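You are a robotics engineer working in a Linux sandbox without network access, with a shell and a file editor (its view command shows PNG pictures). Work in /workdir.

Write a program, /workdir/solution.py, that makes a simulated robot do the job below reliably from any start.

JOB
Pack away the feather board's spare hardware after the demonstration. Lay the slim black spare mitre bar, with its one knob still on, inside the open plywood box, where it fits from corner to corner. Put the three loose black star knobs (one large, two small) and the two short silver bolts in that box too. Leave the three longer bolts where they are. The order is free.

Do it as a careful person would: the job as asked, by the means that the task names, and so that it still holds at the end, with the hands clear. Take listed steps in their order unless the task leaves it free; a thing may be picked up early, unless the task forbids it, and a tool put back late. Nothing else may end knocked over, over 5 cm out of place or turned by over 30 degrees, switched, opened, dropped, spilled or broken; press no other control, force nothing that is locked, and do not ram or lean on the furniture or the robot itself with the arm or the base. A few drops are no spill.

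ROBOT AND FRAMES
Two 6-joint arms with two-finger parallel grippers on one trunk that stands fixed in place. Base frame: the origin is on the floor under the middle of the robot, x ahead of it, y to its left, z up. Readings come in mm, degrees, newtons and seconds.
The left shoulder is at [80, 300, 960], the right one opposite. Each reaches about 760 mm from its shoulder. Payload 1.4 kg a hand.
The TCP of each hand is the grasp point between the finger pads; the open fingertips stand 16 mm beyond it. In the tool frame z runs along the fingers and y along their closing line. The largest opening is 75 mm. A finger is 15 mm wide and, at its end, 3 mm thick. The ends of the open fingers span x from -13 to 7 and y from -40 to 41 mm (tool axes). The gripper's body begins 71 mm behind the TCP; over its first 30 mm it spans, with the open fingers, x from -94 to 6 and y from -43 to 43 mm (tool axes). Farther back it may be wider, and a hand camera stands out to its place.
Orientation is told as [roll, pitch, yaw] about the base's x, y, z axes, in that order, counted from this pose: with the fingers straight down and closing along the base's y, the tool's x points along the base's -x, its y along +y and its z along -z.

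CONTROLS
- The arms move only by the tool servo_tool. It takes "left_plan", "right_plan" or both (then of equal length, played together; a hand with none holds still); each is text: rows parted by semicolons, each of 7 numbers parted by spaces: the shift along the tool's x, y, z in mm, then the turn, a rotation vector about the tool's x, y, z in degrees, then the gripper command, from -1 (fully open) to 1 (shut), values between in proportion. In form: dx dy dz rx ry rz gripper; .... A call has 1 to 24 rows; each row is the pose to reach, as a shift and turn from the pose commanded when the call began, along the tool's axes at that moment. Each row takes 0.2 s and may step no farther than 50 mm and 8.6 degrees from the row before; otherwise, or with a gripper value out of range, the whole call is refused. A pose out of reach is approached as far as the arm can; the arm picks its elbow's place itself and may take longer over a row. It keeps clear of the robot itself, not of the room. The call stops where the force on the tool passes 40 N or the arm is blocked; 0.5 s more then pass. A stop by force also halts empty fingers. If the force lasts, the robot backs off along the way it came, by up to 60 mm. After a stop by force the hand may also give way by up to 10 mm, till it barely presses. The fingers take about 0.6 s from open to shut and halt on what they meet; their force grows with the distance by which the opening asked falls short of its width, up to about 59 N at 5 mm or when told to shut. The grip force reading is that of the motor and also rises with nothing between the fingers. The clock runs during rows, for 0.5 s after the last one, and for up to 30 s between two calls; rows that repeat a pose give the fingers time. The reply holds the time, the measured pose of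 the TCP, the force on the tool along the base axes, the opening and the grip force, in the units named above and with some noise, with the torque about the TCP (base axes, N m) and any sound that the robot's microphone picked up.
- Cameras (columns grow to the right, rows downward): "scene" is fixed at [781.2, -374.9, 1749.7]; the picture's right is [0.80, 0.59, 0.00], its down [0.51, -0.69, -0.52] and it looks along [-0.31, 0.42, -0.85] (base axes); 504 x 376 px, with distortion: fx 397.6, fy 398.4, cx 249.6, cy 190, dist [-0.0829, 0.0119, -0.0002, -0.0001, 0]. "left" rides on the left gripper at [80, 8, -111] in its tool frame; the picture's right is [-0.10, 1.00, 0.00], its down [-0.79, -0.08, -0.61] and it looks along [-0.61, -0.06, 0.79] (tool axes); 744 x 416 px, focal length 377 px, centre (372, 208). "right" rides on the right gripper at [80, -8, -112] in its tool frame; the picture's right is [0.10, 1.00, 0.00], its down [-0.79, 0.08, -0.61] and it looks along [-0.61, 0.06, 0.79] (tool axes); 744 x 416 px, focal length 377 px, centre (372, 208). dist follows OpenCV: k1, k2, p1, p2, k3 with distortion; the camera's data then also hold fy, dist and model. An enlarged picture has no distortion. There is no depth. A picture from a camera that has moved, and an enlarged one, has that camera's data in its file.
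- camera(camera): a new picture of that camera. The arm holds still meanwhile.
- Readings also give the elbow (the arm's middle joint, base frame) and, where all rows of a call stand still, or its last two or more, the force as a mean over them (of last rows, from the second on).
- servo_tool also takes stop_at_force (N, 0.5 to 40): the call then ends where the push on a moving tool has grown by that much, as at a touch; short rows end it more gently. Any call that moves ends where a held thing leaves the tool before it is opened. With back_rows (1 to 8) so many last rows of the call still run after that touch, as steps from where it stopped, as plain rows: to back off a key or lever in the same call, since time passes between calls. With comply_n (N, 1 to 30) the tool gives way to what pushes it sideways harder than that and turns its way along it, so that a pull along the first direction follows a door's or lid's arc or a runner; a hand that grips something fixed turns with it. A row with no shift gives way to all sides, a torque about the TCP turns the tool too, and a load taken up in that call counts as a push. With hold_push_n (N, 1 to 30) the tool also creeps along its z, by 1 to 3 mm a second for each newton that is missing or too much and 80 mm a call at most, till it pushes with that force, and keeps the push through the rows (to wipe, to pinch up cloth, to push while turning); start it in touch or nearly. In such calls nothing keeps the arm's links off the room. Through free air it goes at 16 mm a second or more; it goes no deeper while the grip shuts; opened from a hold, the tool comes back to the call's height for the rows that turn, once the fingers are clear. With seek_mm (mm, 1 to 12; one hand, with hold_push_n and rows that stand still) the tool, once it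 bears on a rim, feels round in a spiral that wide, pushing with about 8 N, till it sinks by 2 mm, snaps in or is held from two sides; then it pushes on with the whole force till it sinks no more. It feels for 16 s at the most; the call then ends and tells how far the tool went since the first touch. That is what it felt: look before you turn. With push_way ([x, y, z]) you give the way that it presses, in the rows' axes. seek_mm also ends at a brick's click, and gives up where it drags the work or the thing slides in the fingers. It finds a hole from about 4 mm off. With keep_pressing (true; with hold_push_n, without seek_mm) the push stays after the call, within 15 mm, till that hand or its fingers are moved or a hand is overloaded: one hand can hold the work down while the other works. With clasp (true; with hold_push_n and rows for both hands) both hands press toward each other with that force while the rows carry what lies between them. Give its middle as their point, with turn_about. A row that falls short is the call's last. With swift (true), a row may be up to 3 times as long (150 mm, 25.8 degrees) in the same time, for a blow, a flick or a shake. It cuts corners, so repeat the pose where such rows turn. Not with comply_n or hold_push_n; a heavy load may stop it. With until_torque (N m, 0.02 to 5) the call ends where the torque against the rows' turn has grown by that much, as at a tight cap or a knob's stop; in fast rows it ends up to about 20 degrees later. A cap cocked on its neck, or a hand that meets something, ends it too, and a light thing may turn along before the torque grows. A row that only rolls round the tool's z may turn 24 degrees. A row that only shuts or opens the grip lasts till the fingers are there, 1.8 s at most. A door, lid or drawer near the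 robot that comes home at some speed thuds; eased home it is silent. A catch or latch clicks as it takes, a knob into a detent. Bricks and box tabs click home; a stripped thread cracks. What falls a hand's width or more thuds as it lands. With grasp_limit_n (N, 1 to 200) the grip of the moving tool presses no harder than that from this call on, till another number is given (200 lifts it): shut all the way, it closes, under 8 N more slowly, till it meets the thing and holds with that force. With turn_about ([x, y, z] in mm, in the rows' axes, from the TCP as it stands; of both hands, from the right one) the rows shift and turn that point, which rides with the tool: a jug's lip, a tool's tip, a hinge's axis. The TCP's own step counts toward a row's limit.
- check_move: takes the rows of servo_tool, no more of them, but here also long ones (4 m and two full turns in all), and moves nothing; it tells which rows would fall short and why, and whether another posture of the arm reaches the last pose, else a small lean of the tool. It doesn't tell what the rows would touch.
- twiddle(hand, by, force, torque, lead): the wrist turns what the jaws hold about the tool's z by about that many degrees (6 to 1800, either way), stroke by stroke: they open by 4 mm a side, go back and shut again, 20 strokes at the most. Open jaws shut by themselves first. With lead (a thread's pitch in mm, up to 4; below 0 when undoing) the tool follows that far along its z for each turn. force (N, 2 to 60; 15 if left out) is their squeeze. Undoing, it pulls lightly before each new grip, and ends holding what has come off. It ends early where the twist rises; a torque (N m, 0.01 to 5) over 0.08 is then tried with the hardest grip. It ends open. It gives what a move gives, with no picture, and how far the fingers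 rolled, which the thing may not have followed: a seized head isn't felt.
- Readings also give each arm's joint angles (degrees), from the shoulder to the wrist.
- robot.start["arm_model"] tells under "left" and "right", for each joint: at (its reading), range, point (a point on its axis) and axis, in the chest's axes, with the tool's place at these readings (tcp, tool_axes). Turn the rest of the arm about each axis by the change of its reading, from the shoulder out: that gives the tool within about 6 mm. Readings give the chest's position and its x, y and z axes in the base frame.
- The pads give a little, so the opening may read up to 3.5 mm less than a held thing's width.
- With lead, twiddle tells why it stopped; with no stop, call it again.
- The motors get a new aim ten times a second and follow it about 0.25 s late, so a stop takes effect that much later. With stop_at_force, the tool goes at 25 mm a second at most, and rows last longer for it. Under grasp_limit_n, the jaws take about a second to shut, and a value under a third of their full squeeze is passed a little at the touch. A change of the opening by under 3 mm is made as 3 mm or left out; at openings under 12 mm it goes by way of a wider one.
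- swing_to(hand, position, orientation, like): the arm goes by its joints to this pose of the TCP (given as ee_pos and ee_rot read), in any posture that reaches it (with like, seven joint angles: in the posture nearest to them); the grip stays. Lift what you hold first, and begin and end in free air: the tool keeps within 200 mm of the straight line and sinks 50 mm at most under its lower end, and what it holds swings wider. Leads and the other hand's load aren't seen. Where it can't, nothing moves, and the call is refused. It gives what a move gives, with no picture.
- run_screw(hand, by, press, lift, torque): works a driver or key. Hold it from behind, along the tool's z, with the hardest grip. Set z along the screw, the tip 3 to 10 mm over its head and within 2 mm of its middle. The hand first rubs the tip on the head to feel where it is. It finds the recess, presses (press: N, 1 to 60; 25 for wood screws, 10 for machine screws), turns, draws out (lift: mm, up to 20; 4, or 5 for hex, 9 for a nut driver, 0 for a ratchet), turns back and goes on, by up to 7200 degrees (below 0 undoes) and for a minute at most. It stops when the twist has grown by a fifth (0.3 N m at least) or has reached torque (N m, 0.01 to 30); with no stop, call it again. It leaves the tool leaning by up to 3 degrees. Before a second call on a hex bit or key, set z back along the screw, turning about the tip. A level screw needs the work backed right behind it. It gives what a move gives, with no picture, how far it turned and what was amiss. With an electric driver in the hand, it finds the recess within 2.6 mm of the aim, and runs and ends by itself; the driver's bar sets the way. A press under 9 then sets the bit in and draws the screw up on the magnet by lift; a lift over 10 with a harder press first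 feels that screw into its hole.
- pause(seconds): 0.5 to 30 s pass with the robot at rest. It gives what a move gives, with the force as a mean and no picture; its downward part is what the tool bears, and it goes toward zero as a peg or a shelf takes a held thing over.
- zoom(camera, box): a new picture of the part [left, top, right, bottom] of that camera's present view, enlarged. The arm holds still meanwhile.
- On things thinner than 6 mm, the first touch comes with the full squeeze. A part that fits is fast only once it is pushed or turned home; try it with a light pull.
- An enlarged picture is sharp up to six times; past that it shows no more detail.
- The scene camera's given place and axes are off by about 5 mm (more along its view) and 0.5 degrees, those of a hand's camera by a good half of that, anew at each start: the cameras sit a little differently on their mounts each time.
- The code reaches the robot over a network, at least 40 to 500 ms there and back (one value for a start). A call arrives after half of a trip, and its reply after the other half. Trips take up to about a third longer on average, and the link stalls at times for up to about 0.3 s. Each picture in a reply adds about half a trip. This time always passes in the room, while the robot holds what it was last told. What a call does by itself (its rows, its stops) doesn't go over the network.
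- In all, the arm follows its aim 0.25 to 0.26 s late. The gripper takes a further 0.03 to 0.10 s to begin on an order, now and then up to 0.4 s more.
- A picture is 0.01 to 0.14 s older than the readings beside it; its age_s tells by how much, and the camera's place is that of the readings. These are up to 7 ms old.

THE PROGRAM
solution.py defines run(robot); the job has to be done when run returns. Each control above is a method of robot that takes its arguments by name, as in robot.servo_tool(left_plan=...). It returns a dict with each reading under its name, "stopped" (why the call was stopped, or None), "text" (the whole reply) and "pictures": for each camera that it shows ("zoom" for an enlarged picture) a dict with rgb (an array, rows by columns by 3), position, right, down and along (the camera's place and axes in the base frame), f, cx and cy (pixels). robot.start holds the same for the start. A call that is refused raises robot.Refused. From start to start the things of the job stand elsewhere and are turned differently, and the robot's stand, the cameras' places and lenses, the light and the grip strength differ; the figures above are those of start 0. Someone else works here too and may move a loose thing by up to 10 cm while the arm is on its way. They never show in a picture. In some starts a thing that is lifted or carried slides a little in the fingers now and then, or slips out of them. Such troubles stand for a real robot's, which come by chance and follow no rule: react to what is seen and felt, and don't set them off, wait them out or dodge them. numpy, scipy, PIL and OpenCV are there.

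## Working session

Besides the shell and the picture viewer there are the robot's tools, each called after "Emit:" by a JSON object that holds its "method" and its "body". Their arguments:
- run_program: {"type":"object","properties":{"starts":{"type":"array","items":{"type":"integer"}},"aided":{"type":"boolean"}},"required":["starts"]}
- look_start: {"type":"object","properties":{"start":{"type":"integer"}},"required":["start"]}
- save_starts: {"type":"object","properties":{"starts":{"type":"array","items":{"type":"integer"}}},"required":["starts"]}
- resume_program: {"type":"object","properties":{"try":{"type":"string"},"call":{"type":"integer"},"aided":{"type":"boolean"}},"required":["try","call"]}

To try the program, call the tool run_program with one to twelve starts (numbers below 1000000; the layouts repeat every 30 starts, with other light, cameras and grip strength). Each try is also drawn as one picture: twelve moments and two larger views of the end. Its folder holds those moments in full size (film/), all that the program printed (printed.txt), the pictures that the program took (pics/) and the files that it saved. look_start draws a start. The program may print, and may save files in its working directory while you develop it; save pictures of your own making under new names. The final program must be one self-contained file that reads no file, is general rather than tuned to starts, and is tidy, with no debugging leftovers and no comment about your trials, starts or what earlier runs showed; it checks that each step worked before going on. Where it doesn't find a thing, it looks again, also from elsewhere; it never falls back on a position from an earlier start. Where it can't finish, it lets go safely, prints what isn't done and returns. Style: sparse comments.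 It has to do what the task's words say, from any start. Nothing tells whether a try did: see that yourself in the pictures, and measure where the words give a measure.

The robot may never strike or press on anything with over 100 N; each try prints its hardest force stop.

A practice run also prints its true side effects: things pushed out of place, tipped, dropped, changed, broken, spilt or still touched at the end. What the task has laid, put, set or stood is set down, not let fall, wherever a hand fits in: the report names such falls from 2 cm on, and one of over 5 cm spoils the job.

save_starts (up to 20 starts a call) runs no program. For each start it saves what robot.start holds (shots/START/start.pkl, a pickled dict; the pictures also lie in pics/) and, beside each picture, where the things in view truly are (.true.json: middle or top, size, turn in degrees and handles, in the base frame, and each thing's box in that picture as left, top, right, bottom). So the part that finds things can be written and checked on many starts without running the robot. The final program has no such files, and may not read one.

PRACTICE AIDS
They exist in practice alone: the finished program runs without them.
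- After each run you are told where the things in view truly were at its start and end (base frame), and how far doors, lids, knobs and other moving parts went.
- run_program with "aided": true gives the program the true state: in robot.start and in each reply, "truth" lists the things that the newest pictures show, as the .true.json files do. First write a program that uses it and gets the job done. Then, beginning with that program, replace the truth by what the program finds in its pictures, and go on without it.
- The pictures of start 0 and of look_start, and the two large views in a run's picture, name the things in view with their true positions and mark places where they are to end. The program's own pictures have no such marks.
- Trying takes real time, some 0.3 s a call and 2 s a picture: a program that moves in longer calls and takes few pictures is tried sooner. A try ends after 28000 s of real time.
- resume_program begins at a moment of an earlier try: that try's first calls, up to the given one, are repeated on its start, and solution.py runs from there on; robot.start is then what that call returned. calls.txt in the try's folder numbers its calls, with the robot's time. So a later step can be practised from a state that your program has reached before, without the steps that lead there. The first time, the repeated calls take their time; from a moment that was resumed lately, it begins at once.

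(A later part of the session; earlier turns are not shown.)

```bash
cd /workdir && cat src/a_geometry.py src/b_view.py
```

```text
"""Pack the spare mitre bar, three star knobs and two short bolts into the plywood box.

Lengths are in mm, angles in degrees, poses are 4x4 matrices in the base frame.
"""
import copy
from collections import namedtuple

import cv2
import numpy as np
from scipy.ndimage import map_coordinates
from scipy.optimize import least_squares
from scipy.spatial.transform import Rotation

TABLE_Z, PANEL_Z, FLOOR_Z, RIM_Z = 870.0, 890.0, 875.0, 933.0
BOARD_Z, HOVER_Z = 1022.0, 980.0
PANEL_HALF = (203.0, 123.0)
BOX_OUTER, BOX_INNER = (105.0, 87.5), (100.0, 82.5)
BAR_BALANCE = 16.0
RANDOM = np.random.default_rng(0)


# ---------------------------------------------------------------- geometry

def frame(position=(0, 0, 0), rotation=None):
    position = np.asarray(position, float)
    rotation = np.eye(3) if rotation is None else rotation
    pose = np.zeros(np.broadcast_shapes(position.shape[:-1], rotation.shape[:-2]) + (4, 4))
    pose[..., :3, :3], pose[..., :3, 3], pose[..., 3, 3] = rotation, position, 1
    return pose


def turn(axes, *angles):
    angles = np.stack(np.broadcast_arrays(*angles), -1)
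    spin = Rotation.from_euler(axes, angles.reshape(-1, len(axes)), degrees=True)
    return spin.as_matrix().reshape(angles.shape[:-1] + (3, 3))


def flat(x, y, z, yaw):
    return frame(np.stack(np.broadcast_arrays(x, y, z), -1), turn('z', yaw))


def carry(pose, points):
    return points @ np.swapaxes(pose[..., :3, :3], -1, -2) + pose[..., None, :3, 3]


def inverse(pose):
    return np.linalg.inv(pose)


def shifted(pose, by):
    pose = pose.copy()
    pose[..., :3, 3] += by
    return pose


def nudged(pose, step, pivot):
    """The pose after a shift step[:3] and a turn step[3:] about the pivot."""
    spin = Rotation.from_rotvec(step[..., 3:], degrees=True).as_matrix()
    return frame(pivot + step[..., :3] - spin @ pivot, spin) @ pose


def difference(a, b):
    spin = Rotation.from_matrix(a[..., :3, :3] @ np.swapaxes(b[..., :3, :3], -1, -2))
    return np.concatenate([a[..., :3, 3] - b[..., :3, 3], spin.as_rotvec(degrees=True)], -1)


def yaw_of(pose):
    return np.degrees(np.arctan2(pose[..., 1, 0], pose[..., 0, 0]))


def tilt_of(pose):
    return np.degrees(np.arccos(np.clip(pose[..., 2, 2], -1, 1)))


def levelled(pose, z):
    return flat(pose[0, 3], pose[1, 3], z, yaw_of(pose))


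def apart(a, b):
    return np.hypot(*(a[:2, 3] - b[:2, 3]))


def wrap(angle, period):
    return (angle + period / 2) % period - period / 2


def unit(v):
    return v / np.maximum(np.linalg.norm(v, axis=-1, keepdims=True), 1e-9)


def grid(*axes):
    return [a.ravel().astype(float) for a in np.meshgrid(*axes, indexing='ij')]


def rectangle(x0, x1, y0, y1, step=None):
    """Counter-clockwise outline, with a point about every step."""
    corners = np.array([[x0, y0], [x1, y0], [x1, y1], [x0, y1]], float)
    if step is None:
        return corners
    return np.vstack([np.linspace(a, b, int(np.ceil(np.linalg.norm(b - a) / step)), endpoint=False)
                      for a, b in zip(corners, np.roll(corners, -1, 0))])


def centred(half, step=None):
    return rectangle(-half[0], half[0], -half[1], half[1], step)


def circle(radius, x=0.0, y=0.0, count=16):
    angle = np.linspace(0, 2 * np.pi, count, endpoint=False)
    return np.c_[x + radius * np.cos(angle), y + radius * np.sin(angle)]


def at_height(outline, z):
    return np.c_[outline, np.full(len(outline), z)]


def prism(outline, *heights):
    return np.vstack([at_height(outline, z) for z in heights])


# ---------------------------------------------------------------- shapes

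def walls(inner, outer, low):
    return [(-outer[0], outer[0], inner[1], outer[1], 0, low, 0), (-outer[0], outer[0], -outer[1], -inner[1], 0, low, 0),
            (inner[0], outer[0], -outer[1], outer[1], 0, low, 0), (-outer[0], -inner[0], -outer[1], outer[1], 0, low, 0)]


# Upright solids: a rectangle x0, x1, y0, y1, grown by a radius, between two heights.
SHAPES = {
    'bar': [(-107.5, 107.5, -9.5, 9.5, 0, 0, 9.5), (88, 88, 0, 0, 27, 15, 41), (88, 88, 0, 0, 4, 41, 56)],
    'large knob': [(0, 0, 0, 0, 10, 0, 14), (0, 0, 0, 0, 26.5, 14, 30)],
    'small knob': [(0, 0, 0, 0, 9, 0, 12), (-9, 9, -9, 9, 9, 12, 27)],
    'short bolt': [(-17, 12, -4, 4, 0, 0, 9), (12, 17, -6.5, 6.5, 0, 0, 12)],
    'long bolt': [(-30, 25, -4, 4, 0, 0, 9), (25, 30, -6.5, 6.5, 0, 0, 12)],
    'box': walls(BOX_INNER, BOX_OUTER, TABLE_Z - RIM_Z),
    'panel': [(-PANEL_HALF[0], PANEL_HALF[0], -PANEL_HALF[1], PANEL_HALF[1], 0, TABLE_Z - PANEL_Z, 0)],
    'tall board': [(-20, 272, -23, 19, 0, -152, -24), (34, 258, -54, -23, 0, -152, -36), (16, 34, -42, -23, 0, -152, -36),
                   (0, 0, 0, 0, 27, -24, 1), (200, 200, 0, 0, 27, -24, 1), (52, 172, -16, 16, 0, -24, 52),
                   (85, 230, 19, 32, 0, -152, -62)],
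}


# How each kind is gripped: the place along it and the height, the range of widths that it reads
# between the fingers, and the period of its equivalent headings.
Hold = namedtuple('Hold', 'along height widths period')
HOLDS = {
    'bar': Hold(BAR_BALANCE, 5, (14, 23), 180),
    'large knob': Hold(0, 22, (38, 57), 36),
    'small knob': Hold(0, 20.5, (28, 47), 90),
    'short bolt': Hold(-4, 4, (3, 14.5), 180),
}


def family(kind):
    return kind.split()[-1]


def grip_point(kind):
    return np.array([HOLDS[kind].along, 0, HOLDS[kind].height], float)


def outline(solid, step=None):
    x0, x1, y0, y1, radius = solid[:5]
    if not radius:
        return rectangle(x0, x1, y0, y1, step)
    ring = circle(radius, count=20 if step is None else max(8, int(6.3 * radius / step)))
    return ring + np.where(ring > 0, (x1, y1), (x0, y0))


class Body:
    def __init__(self, kind, pose, solids=None):
        self.kind, self.pose, self.solids = kind, pose, solids or SHAPES[kind]
        self.height = max(solid[6] for solid in self.solids)

    @property
    def place(self):
        return self.pose[:3, 3]

    @property
    def askew(self):
        return self.pose[2, 2] < 0.99999

    @property
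    def widths(self):
        narrowest, widest = HOLDS[self.kind].widths
        return (0.4 * narrowest, widest + 10) if self.askew else (narrowest, widest)

    def cloud(self, step=7):
        return np.vstack([prism(outline(solid, step), *solid[5:]) for solid in self.solids])

    def points(self, step=7):
        return carry(self.pose, self.cloud(step))

    def moved(self, by):
        return Body(self.kind, by @ self.pose, self.solids)

    def blocks(self):
        return [carry(self.pose, prism(outline(solid), *solid[5:])) for solid in self.solids]

    def gap(self, clouds, far=30.0):
        """Least distance from each cloud of points, below zero where they overlap."""
        points, gaps = clouds.reshape(-1, 3), np.full(len(clouds), far)
        for block, (x0, x1, y0, y1, radius, foot, top) in zip(self.blocks(), self.solids):
            near = np.flatnonzero(points[:, 2] < block[:, 2].max() + far)
            near = near[((points[near, :2] > block[:, :2].min(0) - far)
                         & (points[near, :2] < block[:, :2].max(0) + far)).all(1)]
            x, y, z = carry(inverse(self.pose), points[near]).T
            dx, dy = np.maximum(x0 - x, x - x1), np.maximum(y0 - y, y - y1)
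            beside = corner_distance(dx, dy) - radius
            over = np.maximum(z - top, foot - z) if self.askew else z - top
            np.minimum.at(gaps, near // clouds.shape[1], corner_distance(beside, over))
        return gaps


def corner_distance(a, b):
    return np.hypot(np.maximum(a, 0), np.maximum(b, 0)) + np.minimum(np.maximum(a, b), 0)


FINGER_Z = (-62, -52, -42, -22, -2, 16)
FINGER_FRONT = (-94, -92, -62, -40, -22, -6)
FINGER_THICK = (28, 28, 25, 17, 9, 3.5)
FINGERS_DOWN = np.diag([-1.0, 1.0, -1.0])
WIDEST = 75.0


def attitude(heading, lean, sway=0.0):
    """Fingers leaning toward the heading and swayed to its left, closing across it."""
    return turn('ZXY', heading, sway, -np.asarray(lean)) @ FINGERS_DOWN


def finger_slice(z, opening, side, step=None):
    front, thick = np.interp(z, FINGER_Z, FINGER_FRONT), np.interp(z, FINGER_Z, FINGER_THICK)
    return at_height(rectangle(front, 6, opening / 2, opening / 2 + thick, step) * [1, side], z)


def fingertips(opening):
    return np.vstack([finger_slice(16, opening, side) for side in (1, -1)])


def hand_blocks(opening):
    """Convex parts of the gripper that its own camera sees, in the tool frame."""
    parts = [np.vstack([finger_slice(a, opening, side), finger_slice(b, opening, side)])
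             for side in (1, -1) for a, b in zip(FINGER_Z, FINGER_Z[1:])]
    half = max(46, opening / 2 + 28)
    return parts + [prism(rectangle(-94, 8, -half, half), -60, -86)]


def hand_cloud(step):
    """Points on the shut hand in the tool frame, and the way each moves as it opens."""
    finger = np.vstack([finger_slice(z, 0, 1, 1.6 * step) for z in np.arange(16, -63, -step)])
    rigid = np.vstack([prism(rectangle(-94, 8, -46, 46, 2 * step), -62, -86),
                       prism(circle(30, -44, count=10), -110, -135, -160, -190),
                       prism(rectangle(75, 99, -20, 20, 12), -108, -132),
                       prism(rectangle(0, 75, -12, 12, 15), -114)])
    sides = np.r_[np.ones(len(finger)), -np.ones(len(finger)), np.zeros(len(rigid))]
    return np.vstack([finger, finger * [1, -1, 1], rigid]), np.outer(sides, [0, 0.5, 0])


WRIST_MOTOR = prism(circle(31, y=-168, count=10), -75, -110, -146)[:, [2, 0, 1]]


# ---------------------------------------------------------------- kinematics

class Chain:
    def __init__(self, model, chest):
        self.joints = [i for i, axis in enumerate(model['axis']) if any(axis)]
        self.rest = np.array(model['at'], float)[self.joints]
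        self.limits = np.array(model['range'], float)[self.joints]
        self.points = np.array(model['point'], float)[self.joints] + chest
        self.axes = unit(np.array(model['axis'], float)[self.joints])
        self.tool = frame(np.add(model['tcp'], chest),
                          Rotation.from_matrix(np.array(model['tool_axes']).T).as_matrix())

    def links(self, q):
        """Each link's displacement from the rest posture, for postures q (n by 6)."""
        out, pose = [], np.eye(4)
        for axis, point, angle in zip(self.axes, self.points, np.radians(q - self.rest).T):
            spin = Rotation.from_rotvec(angle[:, None] * axis).as_matrix()
            pose = pose @ frame(point - spin @ point, spin)
            out.append(pose)
        return np.stack(out, 1)

    def pose(self, q):
        return (self.links(np.atleast_2d(q))[:, -1] @ self.tool).reshape(np.shape(q)[:-1] + (4, 4))

    def solve(self, goals, seed, rounds=14):
        q = np.array(np.broadcast_to(seed, (len(goals), 6)))
        weight = np.array([1, 1, 1, 2.5, 2.5, 2.5])
        for _ in range(rounds):
            links = self.links(q)
            pose = links[:, -1] @ self.tool
            error = difference(goals, pose) * weight
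            axes = np.einsum('njab,jb->nja', links[..., :3, :3], self.axes)
            pivots = np.einsum('njab,jb->nja', links[..., :3, :3], self.points) + links[..., :3, 3]
            levers = np.radians(np.cross(axes, pose[:, None, :3, 3] - pivots))
            slope = np.concatenate([levers, axes], -1) * weight
            step = np.linalg.solve(slope @ np.swapaxes(slope, 1, 2) + 0.01 * np.eye(6),
                                   slope @ error[..., None])[..., 0]
            q += step * np.minimum(1, 25 / (np.abs(step).max(1, keepdims=True) + 1e-9))
        return q, np.linalg.norm(error, axis=1) < 0.5


# ---------------------------------------------------------------- pictures

def camera_pose(picture):
    axes = np.array([picture['right'], picture['down'], picture['along']], float).T
    return frame(picture['position'], Rotation.from_matrix(axes).as_matrix())


def square(size):
    return np.ones((size, size), np.uint8)


def warmth(rgb):
    return (rgb[..., 0] - rgb[..., 2]) / (rgb[..., 0] + 25)


def lightness(rgb):
    return np.log(rgb.mean(-1) + 12)


class View:
    """A picture with its camera; `free` marks the pixels that show the room."""

    def __init__(self, picture, correction=np.eye(4)):
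        self.rgb = np.array(picture['rgb'], np.float32)
        self.pose = correction @ camera_pose(picture)
        self.focal = np.array([picture['f'], picture.get('fy', picture['f'])])
        self.centre = np.array([picture['cx'], picture['cy']])
        self.lens = picture.get('dist')
        self.size = np.array(self.rgb.shape[1::-1])
        self.free = np.ones(self.rgb.shape[:2], np.uint8)

    def project(self, points):
        local = (points - self.pose[:3, 3]) @ self.pose[:3, :3]
        xy = np.clip(local[..., :2] / np.maximum(local[..., 2:], 5), -20, 20)
        if self.lens is not None:
            r2 = np.minimum((xy ** 2).sum(-1, keepdims=True), 1.5)
            xy = xy * (1 + r2 * (self.lens[0] + r2 * (self.lens[1] + r2 * self.lens[4])))
        return xy * self.focal + self.centre - 0.5

    def lookup(self, image, pixels):
        column, row = np.moveaxis(np.rint(pixels).astype(int), -1, 0)
        inside = (column >= 0) & (row >= 0) & (column < self.size[0]) & (row < self.size[1])
        return image[row * inside, column * inside] * inside

    def sees(self, points):
        return self.lookup(self.free, self.project(points)) > 0

    def grain(self, point):
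        """Size of a pixel at the point."""
        return np.linalg.norm(point - self.pose[:3, 3]) / self.focal[0]

    def shadow(self, blocks):
        """Mask of the pixels covered by convex blocks."""
        mask = np.zeros_like(self.free)
        for block in blocks:
            if ((block - self.pose[:3, 3]) @ self.pose[:3, 2]).max() > 5:
                hull = cv2.convexHull(np.rint(16 * self.project(block)).astype(np.int32))
                cv2.fillConvexPoly(mask, hull, 1, shift=4)
        return mask

    def without(self, blocks, margin=2):
        view = copy.copy(self)
        view.free = self.free * (1 - cv2.dilate(self.shadow(blocks), square(2 * margin + 1)))
        return view

    def smooth(self, sigma):
        return cv2.GaussianBlur(self.rgb, (0, 0), sigma)


class Plan:
    """The top view of a level plane, put together from views; later ones lie on top."""

    def __init__(self, views, z, area, step):
        self.z, self.step = z, step
        x, y = np.meshgrid(np.arange(area[0], area[1], step), np.arange(area[2], area[3], step))
        self.points = np.stack([x, y, np.full_like(x, z)], -1)
        self.rgb = np.zeros(x.shape + (3,), np.float32)
        self.free, self.covered = np.zeros((2,) + x.shape, bool)
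        for view in views:
            pixels = view.project(self.points).astype(np.float32)
            blur = 0.4 * step / view.grain(self.points[len(x) // 2, x.shape[1] // 2])
            part = cv2.remap(view.smooth(max(blur, 0.3)), pixels, None, cv2.INTER_LINEAR,
                             borderMode=cv2.BORDER_REPLICATE)
            free, covered = view.lookup(view.free, pixels) > 0, view.lookup(np.ones_like(view.free), pixels) > 0
            use = free | covered & ~self.free | ~self.covered
            self.rgb[use] = part[use]
            self.free |= free
            self.covered |= covered

    def blurred(self, image, sigma):
        return cv2.GaussianBlur(image, (0, 0), sigma / self.step)

    def stencil(self, outlines, yaw=0.0):
        """Averaging kernel for what lies within an odd number of the outlines."""
        half = int(max(np.linalg.norm(o, axis=1).max() for o in outlines) / self.step) + 2
        kernel = np.zeros((8 * half + 4,) * 2, np.float32)
        cv2.fillPoly(kernel, [np.rint(4 * (o @ turn('z', yaw)[:2, :2].T / self.step + half) + 1.5).astype(np.int32)
                              for o in outlines], 1)
        kernel = cv2.resize(kernel, (2 * half + 1,) * 2, interpolation=cv2.INTER_AREA)
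        return kernel / kernel.sum()

    def mean(self, image, outlines, yaw=0.0):
        return cv2.filter2D(image.astype(np.float32), -1, self.stencil(outlines, yaw), borderType=cv2.BORDER_CONSTANT)

    def seen_mean(self, image, outlines, yaw=0.0):
        """The mean over the visible part, and that part's share."""
        share = self.mean(self.free, outlines, yaw)
        return self.mean(image * self.free, outlines, yaw) / np.maximum(share, 0.02), share

    def sample(self, image, points):
        column, row = np.moveaxis((points[..., :2] - self.points[0, 0, :2]) / self.step, -1, 0)
        return map_coordinates(image.astype(np.float32), [row, column], order=1)

    def peaks(self, score, yaws, spacing, least, count=8):
        """The best places as (value, pose), where score(yaw) is a map."""
        best, angles, found = np.full(self.free.shape, -np.inf), np.zeros(self.free.shape), []
        for yaw in yaws:
            values = score(yaw)
            angles[values > best] = yaw
            best = np.maximum(best, values)
        while len(found) < count and best.max() > least:
            at = np.unravel_index(best.argmax(), best.shape)
            found.append((float(best[at]), flat(*self.points[at], angles[at])))
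            best[np.linalg.norm(self.points - self.points[at], axis=-1) < spacing] = -np.inf
        return found


def sides(half, count):
    """Points on a rectangle's sides, with the sides' directions and outward normals."""
    t = np.linspace(-0.94, 0.94, count)[:, None]
    points, along, outward = [], [], []
    for x, y in ((1, 0), (0, 1), (-1, 0), (0, -1)):
        points.append((np.array([x, y]) + t * [-y, x]) * half)
        along.append(np.tile([-y, x, 0.0], (count, 1)))
        outward.append(np.tile([x, y, 0.0], (count, 1)))
    return at_height(np.vstack(points), 0.0), np.vstack(along), np.vstack(outward)


def rectangle_edges(*rectangles):
    """Edges of rectangles (half sizes, 1 if brighter outside or else -1)."""
    parts = [(*sides(half, 36), sign) for half, sign in rectangles]
    points, along, bright = (np.vstack(part) for part in zip(*[(p, a, sign * o) for p, a, o, sign in parts]))

    def edges(view, pose):
        pixels, ahead, aside = (view.project(carry(pose, points + step)) for step in (0, along, bright))
        normals = unit((ahead - pixels)[:, ::-1] * [1, -1])
        return points, normals * np.sign(((aside - pixels) * normals).sum(1))[:, None]

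    return edges


def silhouette_edges(solids):
    """Edges of a dark body's outline."""
    points = np.vstack([prism(outline(solid, 2), *np.linspace(*solid[5:], 7 if solid[4] else 2)) for solid in solids])

    def edges(view, pose):
        mask = cv2.GaussianBlur(view.shadow(Body('', pose, solids).blocks()).astype(np.float32), (0, 0), 1.5)
        pixels = view.project(carry(pose, points))
        cover, down, right = (map_coordinates(image, pixels.T[::-1], order=1) for image in (mask, *np.gradient(mask)))
        rim = np.flatnonzero((cover > 0.2) & (cover < 0.72))
        rim = rim[np.unique(pixels[rim] // 2, axis=0, return_index=True)[1]]
        return points[rim], -unit(np.c_[right, down][rim])

    return edges


def find_edges(view, image, pixels, normals, reach):
    """Search along the normals for the nearest strong step up in the image."""
    offsets = np.arange(-reach - 1, reach + 1.01, 0.25)
    line = pixels[:, None] + offsets[:, None] * normals[:, None]
    profile = map_coordinates(image, [line[..., 1], line[..., 0]], order=1, mode='nearest')
    step, offsets = profile[:, 8:] - profile[:, :-8], offsets[4:-4]
    best = (step * np.exp(-0.5 * (offsets / reach) ** 2)).argmax(1)
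    seen = view.lookup(view.free, line).all(1)
    return pixels + offsets[best, None] * normals, seen, seen & (step[np.arange(len(best)), best] > 9)


Fit = namedtuple('Fit', 'pose share count')


def fit_edges(sights, edges, pose, spread, pivot, reaches):
    """Fit a pose to edges in sights, which are pairs of a view and a grey image.

    The spread of the shift and of the turn about the pivot is given along the pose's own axes.
    Returns the pose with the share and number of the visible edge points that agree.
    """
    step, pivot, spread = np.zeros(6), carry(inverse(pose), pivot[None])[0], np.array(spread, float)

    def moved(step):
        return pose @ nudged(np.eye(4), step, pivot)

    def misfit(step):
        return np.concatenate([((view.project(carry(moved(step), points)) - found) * normals).sum(1)
                               for view, points, found, normals in matches])

    def cost(step):
        error = misfit(step) / max(0.7, reach / 5)
        return np.r_[np.sign(error) * np.sqrt(np.log1p(error ** 2)), 1.5 * step / spread]

    for reach in reaches:
        matches, visible = [], 0
        for view, image in sights:
            points, normals = edges(view, moved(step))
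            found, seen, good = find_edges(view, image, view.project(carry(moved(step), points)), normals, reach)
            matches.append((view, points[good], found[good], normals[good]))
            visible += seen.sum()
        step = least_squares(cost, step, x_scale=spread, max_nfev=15).x
    agree = int((np.abs(misfit(step)) < 0.47 * reaches[-1]).sum())
    return Fit(moved(step), agree / max(visible, 1), agree)
```

```bash
cd /workdir && cat src/bb_find.py src/bc_fallen.py
```

```text
# ---------------------------------------------------------------- finding things

RIM_EDGES = rectangle_edges((BOX_INNER, 1), (BOX_OUTER, -1))
BAR_SOLIDS = (SHAPES['bar'][:1] + [(88, 88, 0, 0, 10, 15, 27), (88, 88, 0, 0, 21.3, 26.5, 40.5)]
              + [(88 + x, 88 + x, y, y, 9.3, 26.5, 40.5) for x, y in circle(17.4, count=5)])


def around(place, reach):
    return place[0] - reach, place[0] + reach, place[1] - reach, place[1] + reach


def search_box(views, area):
    """Likely poses of the rim: a pale ring with plywood inside."""
    plan = Plan(views, RIM_Z, area, 2.0)
    ridge = np.minimum(cv2.morphologyEx(np.log(plan.rgb[..., 2] + 12), cv2.MORPH_TOPHAT, square(9)), 0.5) * plan.free
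    wood = np.clip(warmth(plan.rgb), 0, 0.35) * plan.free

    def score(yaw):
        return (plan.mean(ridge, [centred(BOX_OUTER), centred(BOX_INNER)], yaw)
                + plan.mean(wood, [centred(np.subtract(BOX_INNER, 5))], yaw))

    return [pose for _, pose in plan.peaks(score, np.arange(0, 180, 2.0), 40, 0.15, 2)]


def align_box(view, box, spread, pivot):
    """Coarse fit of the rim in a view whose camera pose is uncertain."""
    rgb = view.smooth(0.8)
    width = int(np.clip(20 / view.grain(box[:3, 3]), 9, 45))
    ridge = cv2.morphologyEx(np.log(rgb[..., 2] + 12), cv2.MORPH_TOPHAT, square(width))
    by_wood = cv2.dilate(cv2.erode((warmth(rgb) > 0.3).astype(np.uint8), square(3)), square(width))
    pale = (ridge > 0.3) & (by_wood > 0) & (rgb[..., 0] > 120) & (rgb[..., 0] >= rgb[..., 2])
    distance = cv2.distanceTransform((~pale).astype(np.uint8), cv2.DIST_L2, 3)
    points = sides(np.add(BOX_INNER, BOX_OUTER) / 2, 14)[0]
    steps = np.zeros((1, 6))
    for scale, cap in ((1, 40), (0.4, 25), (0.2, 14), (0.1, 8), (0.05, 5), (0.025, 4)):
        steps = steps[np.arange(6000) % len(steps)] + scale * np.array(spread) * RANDOM.normal(size=(6000, 6))
        pixels = view.project(carry(nudged(box, steps, pivot), points))
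        miss = np.where(view.lookup(view.free, pixels) > 0, np.minimum(view.lookup(distance, pixels) / cap, 1), 0.55)
        steps = steps[np.argsort(miss.mean(1) + 0.004 * ((steps / spread) ** 2).sum(1))[:60]]
    return nudged(box, steps[0], pivot)


def fit_box(view, box, spread, pivot):
    return fit_edges([(view, view.smooth(0.7)[..., 1:].mean(-1))], RIM_EDGES, box, spread, pivot, (6, 4, 3))


def find_panel(view, area, square):
    """The walnut panel, which lies about square to the table."""
    plan = Plan([view], PANEL_Z, area, 4.0)
    red = np.clip(plan.rgb[..., 0] - plan.rgb[..., 2], 0, 40)

    def score(yaw):
        inside, share = plan.seen_mean(red, [centred(PANEL_HALF)], yaw)
        outside = plan.seen_mean(red, [centred(PANEL_HALF), centred(np.add(PANEL_HALF, 24))], yaw)[0]
        return (inside - outside) * np.minimum(share / 0.4, 1)

    rgb, edges = view.smooth(0.9), rectangle_edges((PANEL_HALF, -1))
    fits = [fit_edges([(view, rgb[..., 0] - rgb[..., 2])], edges, pose, (15, 15, 0.1, 0.01, 0.01, 3), pose[:3, 3], (5, 3))
            for _, peak in plan.peaks(score, square + np.arange(-16, 17, 2.0), 50, 4, 3)
            for pose in peak @ flat(np.arange(-30, 31, 15), 0, 0, 0)]
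    fit = max(fits, key=lambda fit: fit.share, default=None)
    if fit and fit.share > 0.4:
        return Body('panel', levelled(fit.pose, PANEL_Z))


def brass_map(plan):
    """How much each place looks like a knob's brass insert in its black head."""
    light = lightness(plan.rgb)
    centre = plan.mean(light, [circle(4.2)])
    ring = plan.stencil([circle(13), circle(8)])
    brightest = cv2.dilate(plan.blurred(light, 1.6), (ring > ring.max() / 2).astype(np.uint8))
    contrast = np.minimum(centre - plan.mean(light, [circle(12), circle(6.5)]), centre - brightest + 0.45)
    colour = plan.blurred(plan.rgb, 1.5)
    golden = (warmth(colour) > 0.15) & (colour[..., 1] > 0.68 * colour[..., 0]) | (colour[..., 1] > 0.9 * plan.rgb.max())
    yellow = np.log((plan.rgb[..., 1] + 12) / (plan.rgb[..., 2] + 12))
    tint = plan.mean(yellow, [circle(3.6)]) - plan.mean(yellow, [circle(12), circle(6.5)])
    return (0.5 * contrast * golden + 2 * tint) * plan.free


def find_board(views, area):
    """The tall feather board: a black body with two knobs on top."""
    wide, plan = views[0], Plan(views, BOARD_Z, area, 1.0)
    light, brass, rated = lightness(wide.rgb), brass_map(plan), []
    brass_near = cv2.dilate(brass, square(5))
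    for _, spot in plan.peaks(lambda _: brass, [0], 20, 0.45, 12):
        for yaw, along in zip(*grid(np.arange(-12, 13, 1.5), (0, -200))):
            board = Body('tall board', flat(*spot[:3, 3], yaw) @ frame((along, 0, 0)))
            inside = wide.shadow(board.blocks())
            if inside.sum() > 1000:
                beside = cv2.dilate(inside, square(9)) - inside
                knobs = plan.sample(brass_near, carry(board.pose, np.array([[0.0, 0, 0], [200, 0, 0]])))
                rated.append((light[beside > 0].mean() - light[inside > 0].mean() - light[inside > 0].std()
                              + 0.2 * knobs.clip(0, 0.8).sum() - 0.012 * abs(yaw) + 0.0001 * along, board))
    if rated:
        return max(rated, key=lambda pair: pair[0])[1]


def knob_edges(kind):
    """Pairs of points just within and without a knob's outline and the holes in its lobes."""
    count, mean, swell, ring, first = (5, 24, 2.6, 17, 0) if kind == 'large knob' else (4, 19.2, -2.3, 13.3, 45)
    radius = mean + swell * np.cos(count * np.linspace(0, 2 * np.pi, 60, endpoint=False))
    holes = circle(ring, count=count) @ turn('z', first)[:2, :2].T
    return [at_height(np.vstack([circle(radius + out, count=60)] + [circle(4.6 + out, *at, 10) for at in holes]), 0)
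            for out in (-1.2, 1.2)]


def find_knobs(views, z, area):
    plan = Plan(views, z + 28.5, area, 0.8)
    brass, light, found = brass_map(plan), lightness(plan.rgb), []
    for value, spot in plan.peaks(lambda _: brass, [0], 30, 0.5):
        poses, rated = flat(*spot[:2, 3], z, np.arange(0, 90, 2.0)), []
        for kind in ('large knob', 'small knob'):
            within, without = (plan.sample(light, carry(poses, points)) for points in knob_edges(kind))
            step = without - within
            match = np.minimum(np.abs(step), 0.3).mean(1) + 0.5 * np.clip(step, -0.3, 0.3).mean(1)
            rated.append((match.max(), Body(kind, poses[match.argmax()])))
        knob = max(rated, key=lambda pair: pair[0])[1]
        ray = spot[:3, 3] - views[0].pose[:3, 3]
        knob.pose[:2, 3] += ray[:2] * (z + knob.height - plan.z) / ray[2]
        found.append((value, knob))
    return found


def brass_offset(view, knob):
    """How far across the line of sight the knob's insert appears from where it should be."""
    top = knob.place + [0, 0, knob.height]
    plan = Plan([view], top[2], around(top, 50), 0.8)
    brass, offsets = brass_map(plan), [np.full(3, np.inf)]
    for _, seen in plan.peaks(lambda _: brass, [0], 30, 0.5):
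        ray, offset = unit(seen[:3, 3] - view.pose[:3, 3]), seen[:3, 3] - top
        offsets.append(offset - ray * (offset @ ray))
    return min(offsets, key=np.linalg.norm)


def fit_bar(view, pose, spread):
    """Fit the bar's outline; it may turn about the place where it is gripped."""
    pivot, knob = carry(pose, np.array([[BAR_BALANCE, 0, 5], [88, 0, 33]]))
    reaches = np.clip(np.array([9, 5, 2.5, 1.4]) / view.grain(knob), 3, 48)
    return fit_edges([(view, 60 * lightness(view.smooth(0.8)))], silhouette_edges(BAR_SOLIDS), pose, spread, pivot, reaches)


def find_bars(views, z, area):
    plan = Plan(views, z + 8, area, 2.0)
    light = lightness(plan.rgb)

    def score(yaw):
        bar, share = plan.seen_mean(light, [rectangle(-100, 100, -7, 7)], yaw)
        beside = [plan.seen_mean(light, [rectangle(-60, 60, y, y + 6)], yaw)[0] for y in (-23, 17)]
        return np.minimum(np.minimum(*beside) - bar, 1.5) * np.minimum(share / 0.5, 1)

    found = []
    for _, line in plan.peaks(score, np.arange(0, 180, 2.0), 90, 0.25, 4):
        poses = [levelled(line, z) @ flat(along, 0, 0, yaw) for along, yaw in zip(*grid(np.arange(-60, 61, 5), (0, 180)))]
        view = max(views, key=lambda view: view.sees(carry(line, at_height(rectangle(-110, 110, -9, 9, 9), 0))).sum())
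        pose = max(poses, key=lambda pose: darkness(view, Body('bar', pose, BAR_SOLIDS)))
        fit = fit_bar(view, pose, (10, 5, 0.1, 0.01, 0.01, 3))
        knob = carry(fit.pose, at_height(circle(20, 88), 35))
        if fit.count > 50 and fit.share > 0.75 and view.sees(knob).mean() > 0.6:
            found.append((fit.share + darkness(view, Body('bar', fit.pose, BAR_SOLIDS)), Body('bar', levelled(fit.pose, z))))
    return found


def darkness(view, body):
    """How much darker the picture is within the body's outline than around it."""
    inside = view.shadow(body.blocks())
    beside = cv2.dilate(inside, square(2 * int(5 / view.grain(body.place)) + 3)) - inside
    inner, outer = (lightness(view.rgb[mask * view.free > 0]) for mask in (inside, beside))
    return outer.mean() - inner.mean() if min(len(inner), len(outer)) > 20 else 0.0


def colour_slopes(plan, sigma):
    """Gradients of lightness and of tint."""
    colours = np.log(plan.blurred(plan.rgb, sigma) + 20)
    return np.array([np.gradient(image, plan.step) for image in (colours.mean(-1), 2 * (colours[..., 0] - colours[..., 2]))])


def has_ends(plan, pose, half):
    """Whether both ends of a ridge show more than lines that run on."""
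    slopes, (x, y, _) = colour_slopes(plan, 1.0), np.moveaxis(carry(inverse(pose), plan.points), -1, 0)
    windows = [np.exp(-((x - end) / 8) ** 4 - (y / 7) ** 4) for end in (-half, half)]
    weak, strong = np.linalg.eigvalsh(np.einsum('caij,cbij,wij->wab', slopes, slopes, windows)).T
    return (weak > 0.085 * strong).all()


def bolt_score(plan, half):
    """For each yaw a map: a narrow ridge of this half length with a head, and none beyond its ends."""
    slopes = colour_slopes(plan, 0.6)
    steep = np.hypot(slopes[:, 0], slopes[:, 1]) + 1e-6
    edge = np.tanh(steep / 0.07) * (plan.free & (warmth(plan.rgb) < 0.3) & (plan.blurred(plan.rgb.mean(-1), 3) > 50))
    busy, hidden = plan.mean(edge.max(0), [circle(2.3)]), plan.mean(~plan.free, [circle(4)])

    def score(yaw):
        spin = turn('z', yaw)[:2, :2].astype(np.float32)

        def at(image, x, y=0):
            return np.roll(image, np.rint(spin @ [-x, -y] / plan.step).astype(int), (1, 0))

        facing = (slopes[:, 1] * spin[0, 1] + slopes[:, 0] * spin[1, 1]) / steep
        across = edge * facing * np.square(np.square(facing))
        flanks = plan.mean(np.dstack([*across, *-across]).clip(0), [rectangle(-4, 4, -5, 5)], yaw)
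        ridge = 3 * np.maximum(np.minimum(flanks[..., 0], flanks[..., 2]), np.minimum(flanks[..., 1], flanks[..., 3]))
        beyond = np.maximum(ridge, 0.6 * hidden)
        shank = [at(ridge, x) for x in np.linspace(5 - half, half - 9, int(half / 5))]
        return (0.4 * (np.min(shank, 0) + np.mean(shank, 0)) + 0.3 * np.minimum(at(busy, half - 3, 5), at(busy, half - 3, -5))
                - 0.7 * np.maximum(at(beyond, half + 7), at(beyond, -half - 7))
                - 0.08 * sum(at(busy, x, y) for x in (5 - half, -2) for y in (-8.5, 8.5)))

    return score


def find_bolts(views, z, area):
    plan, found = Plan(views, z + 4.5, np.add(area, (-30, 30, -30, 30)), 1.0), []
    within = np.pad(np.ones(np.subtract(plan.free.shape, 60), np.float32), 30)
    for kind, half, bonus in (('short bolt', 17, 0), ('long bolt', 29, 0.25)):
        score = bolt_score(plan, half)
        for _, rough in plan.peaks(lambda yaw: score(yaw) * within, np.arange(0, 360, 12.0), 12, 0.35, 5):
            near = Plan(views, z + 4.5, around(rough[:3, 3], half + 22), 0.6)
            finer, close = bolt_score(near, half), np.linalg.norm(near.points - rough[:3, 3], axis=-1) < 7
            yaws = yaw_of(rough) + np.add(*grid(np.arange(-9, 10, 3), (0, 180)))
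            for value, pose in near.peaks(lambda yaw: finer(yaw) * close, yaws, 14, 0.4, 1):
                steep = unit(views[0].pose[:3, 3] - pose[:3, 3])[2] > 0.42
                if steep and (kind == 'long bolt' or has_ends(near, pose, half)):
                    found.append((value + bonus, Body(kind, levelled(pose, z))))
    return distinct(found)


def distinct(found):
    """Rated bodies, best first, without those that lie on better ones."""
    kept = []
    for value, body in sorted(found, key=lambda pair: -pair[0]):
        core = carry(body.pose, np.array([[x, 0, 4.0] for x in (-8, 0, 8)]))
        if all(other.gap(core[None])[0] > 2 for _, other in kept):
            kept.append((value, body))
    return kept


# ---------------------------------------------------------------- things that have fallen

def find_lumps(views, area):
    """Places of black things about as large as a knob."""
    plan = Plan(views, PANEL_Z + 15, area, 2.0)
    light = lightness(plan.rgb) + 3 * (warmth(plan.rgb) - 0.12).clip(0)
    centre, share = plan.seen_mean(light, [circle(12)])
    sectors = [plan.seen_mean(lightness(plan.rgb), [circle(9, x, y)]) for x, y in circle(38, count=8)]
    steps = [np.where(seen > 0.3, np.tanh((mean - centre) / 0.5), 0.1) for mean, seen in sectors]
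    score = np.sort(steps, 0)[1:6].mean(0) * np.minimum(share / 0.7, 1)
    return np.array([pose[:3, 3] for _, pose in plan.peaks(lambda _: score, [0], 35, 0.15, 7)])


def convex_parts(kind):
    """Corners of a dark thing's parts, each with the directions in which it shows an outline."""
    compass = np.arange(0, 360, 15)
    ring, lobe, count, first = (13, 8.6, 4, 45) if kind == 'small knob' else (17.4, 9.3, 5, 0)
    tip = circle(lobe, ring, count=10)[[-2, -1, 0, 1, 2]]
    head = np.vstack([tip @ spin[:2, :2].T for spin in turn('z', first + np.arange(count) * 360 / count)])
    x, top = SHAPES[kind][1][0], SHAPES[kind][1][6]
    parts = [(prism(head + [x, 0], top - 14.5, top - 1), compass)]
    if kind != 'bar':
        return parts + [(prism(circle(9.5, count=8), 0, 3), compass[::3])]
    cuts = [(x, (90, 270)) for x in np.arange(-102, 108, 12)] + [(-107.5, (140, 180, 220)), (107.5, (-40, 0, 40))]
    return parts + [(prism(np.array([[x, -9.5], [x, 9.5]]), 0, 9.5), np.array(directions)) for x, directions in cuts]


def outline_contrast(view, parts, poses, reach):
    """For each pose, how much darker the view is at this distance within the outline than without."""
    def project(points):
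        return view.project(carry(poses, points)) @ np.array([1, 1j])

    reach /= view.grain(poses[0, :3, 3])
    light = lightness(view.smooth(max(0.4 * reach, 0.7))) * view.free
    along, values = np.angle(project(np.array([[-50.0, 0, 0], [50, 0, 0]])) @ [-1, 1]), []
    for corners, directions in parts:
        normals, pixels = np.exp(1j * (along[:, None] + np.radians(directions))), project(corners)
        rim = np.take_along_axis(pixels, (pixels[:, :, None] * normals[:, None].conj()).real.argmax(1), 1)
        within, without = (view.lookup(light, np.stack([at.real, at.imag], -1))
                           for at in (rim - reach * normals, rim + reach * normals))
        step = np.where(within * without > 0, np.tanh((without - within) / 0.6), 0.1)
        values.append(0.5 * (step + np.minimum(step, np.roll(step, len(directions) // 2, 1))))
    return np.concatenate(values, 1).mean(1)


def brass_sign(view, kind, poses):
    """For each pose of a knob, how plainly its insert shows where it should."""
    tops = carry(poses, np.array([[0, 0, SHAPES[kind][1][6]]]))[:, 0]
    rgb = view.smooth(2 / view.grain(tops[0]))
    yellow = cv2.morphologyEx(np.log((rgb[..., 1] + 12) / (rgb[..., 2] + 12)), cv2.MORPH_TOPHAT,
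                              square(int(16 / view.grain(tops[0]))))
    facing = (unit(view.pose[:3, 3] - tops) * poses[:, :3, 2]).sum(1) > 0.15
    return np.tanh(view.lookup(yellow * view.free, view.project(tops)) / 0.2) * facing


def fit_outline(views, kind, poses, steps, cost):
    """The best match and its pose, bred from the poses by steps along and about the thing's own axes."""
    parts = convex_parts(kind)
    for reach, scatter in zip((7, 6, 5, 4, 3, 3, 2.5, 2.5, 2.5, 2.5), 0.8 ** np.arange(10)):
        values = np.mean([outline_contrast(view, parts, poses, reach)
                          + (0 if kind == 'bar' else 0.15 * brass_sign(view, kind, poses)) for view in views], 0) - cost(poses)
        best = poses[np.argsort(-values)[:int(300 * scatter)]]
        jumps = scatter * np.array(steps) * RANDOM.normal(size=(3000, 6)) * RANDOM.uniform(size=(3000, 6)) ** 2
        poses = np.concatenate([best, best[np.arange(3000) % len(best)] @ nudged(np.eye(4), jumps, grip_point(kind))])
    return values.max(), best[0]


def fit_fallen(views, kind, lumps, level):
    """Fit a thing that lies any way at one of the lumps; level tells the height of the ground."""
    cloud = Body(kind, np.eye(4)).cloud(25)
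    count, highest, steps = (60000, 965, (70, 9, 9, 50, 9, 9)) if kind == 'bar' else (20000, 930, (12, 12, 12, 40, 40, 40))
    if kind == 'bar':
        spins = turn('ZYX', *RANDOM.uniform(-1, 1, (3, count)) * [[180], [30], [180]])
        inner = np.outer(RANDOM.uniform(-90, 160, count).clip(None, 88), [1, 0, 0])
        inner[:, 2] = np.where(inner[:, 0] < 88, 5, 30)
    else:
        spins, inner = Rotation.from_quat(RANDOM.normal(size=(count, 4))).as_matrix(), np.array([[0, 0, 18.0]])
    places = lumps[np.arange(count) % len(lumps)]
    rays = places - views[0].pose[:3, 3]
    places = places + rays * (RANDOM.uniform(TABLE_Z + 5, highest, (count, 1)) - places[:, 2:]) / rays[:, 2:]
    places += RANDOM.normal(size=(count, 3)) * [7, 7, 0] - (spins @ inner[..., None])[..., 0]

    def cost(poses):
        points = carry(poses, cloud)
        gap = (points[..., 2] - level(points.reshape(-1, 3)).reshape(len(poses), -1)).min(1)
        return 0.01 * (-gap - 6).clip(0) + 0.002 * (gap - 4).clip(0, 25)

    value, pose = fit_outline(views, kind, frame(places, spins), steps, cost)
    return value, Body(kind, pose)


def refit(view, kind, pose, spread):
    """Fit a thing near its expected pose; the spread is given along and about its own axes."""
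    point = grip_point(kind)

    def cost(poses):
        change = difference(shifted(inverse(pose) @ poses @ frame(point), -point), np.eye(4))
        return 0.01 * ((change / spread) ** 2).sum(1)

    return fit_outline([view], kind, pose @ nudged(np.eye(4), RANDOM.normal(size=(4000, 6)) * spread, point), spread, cost)
```

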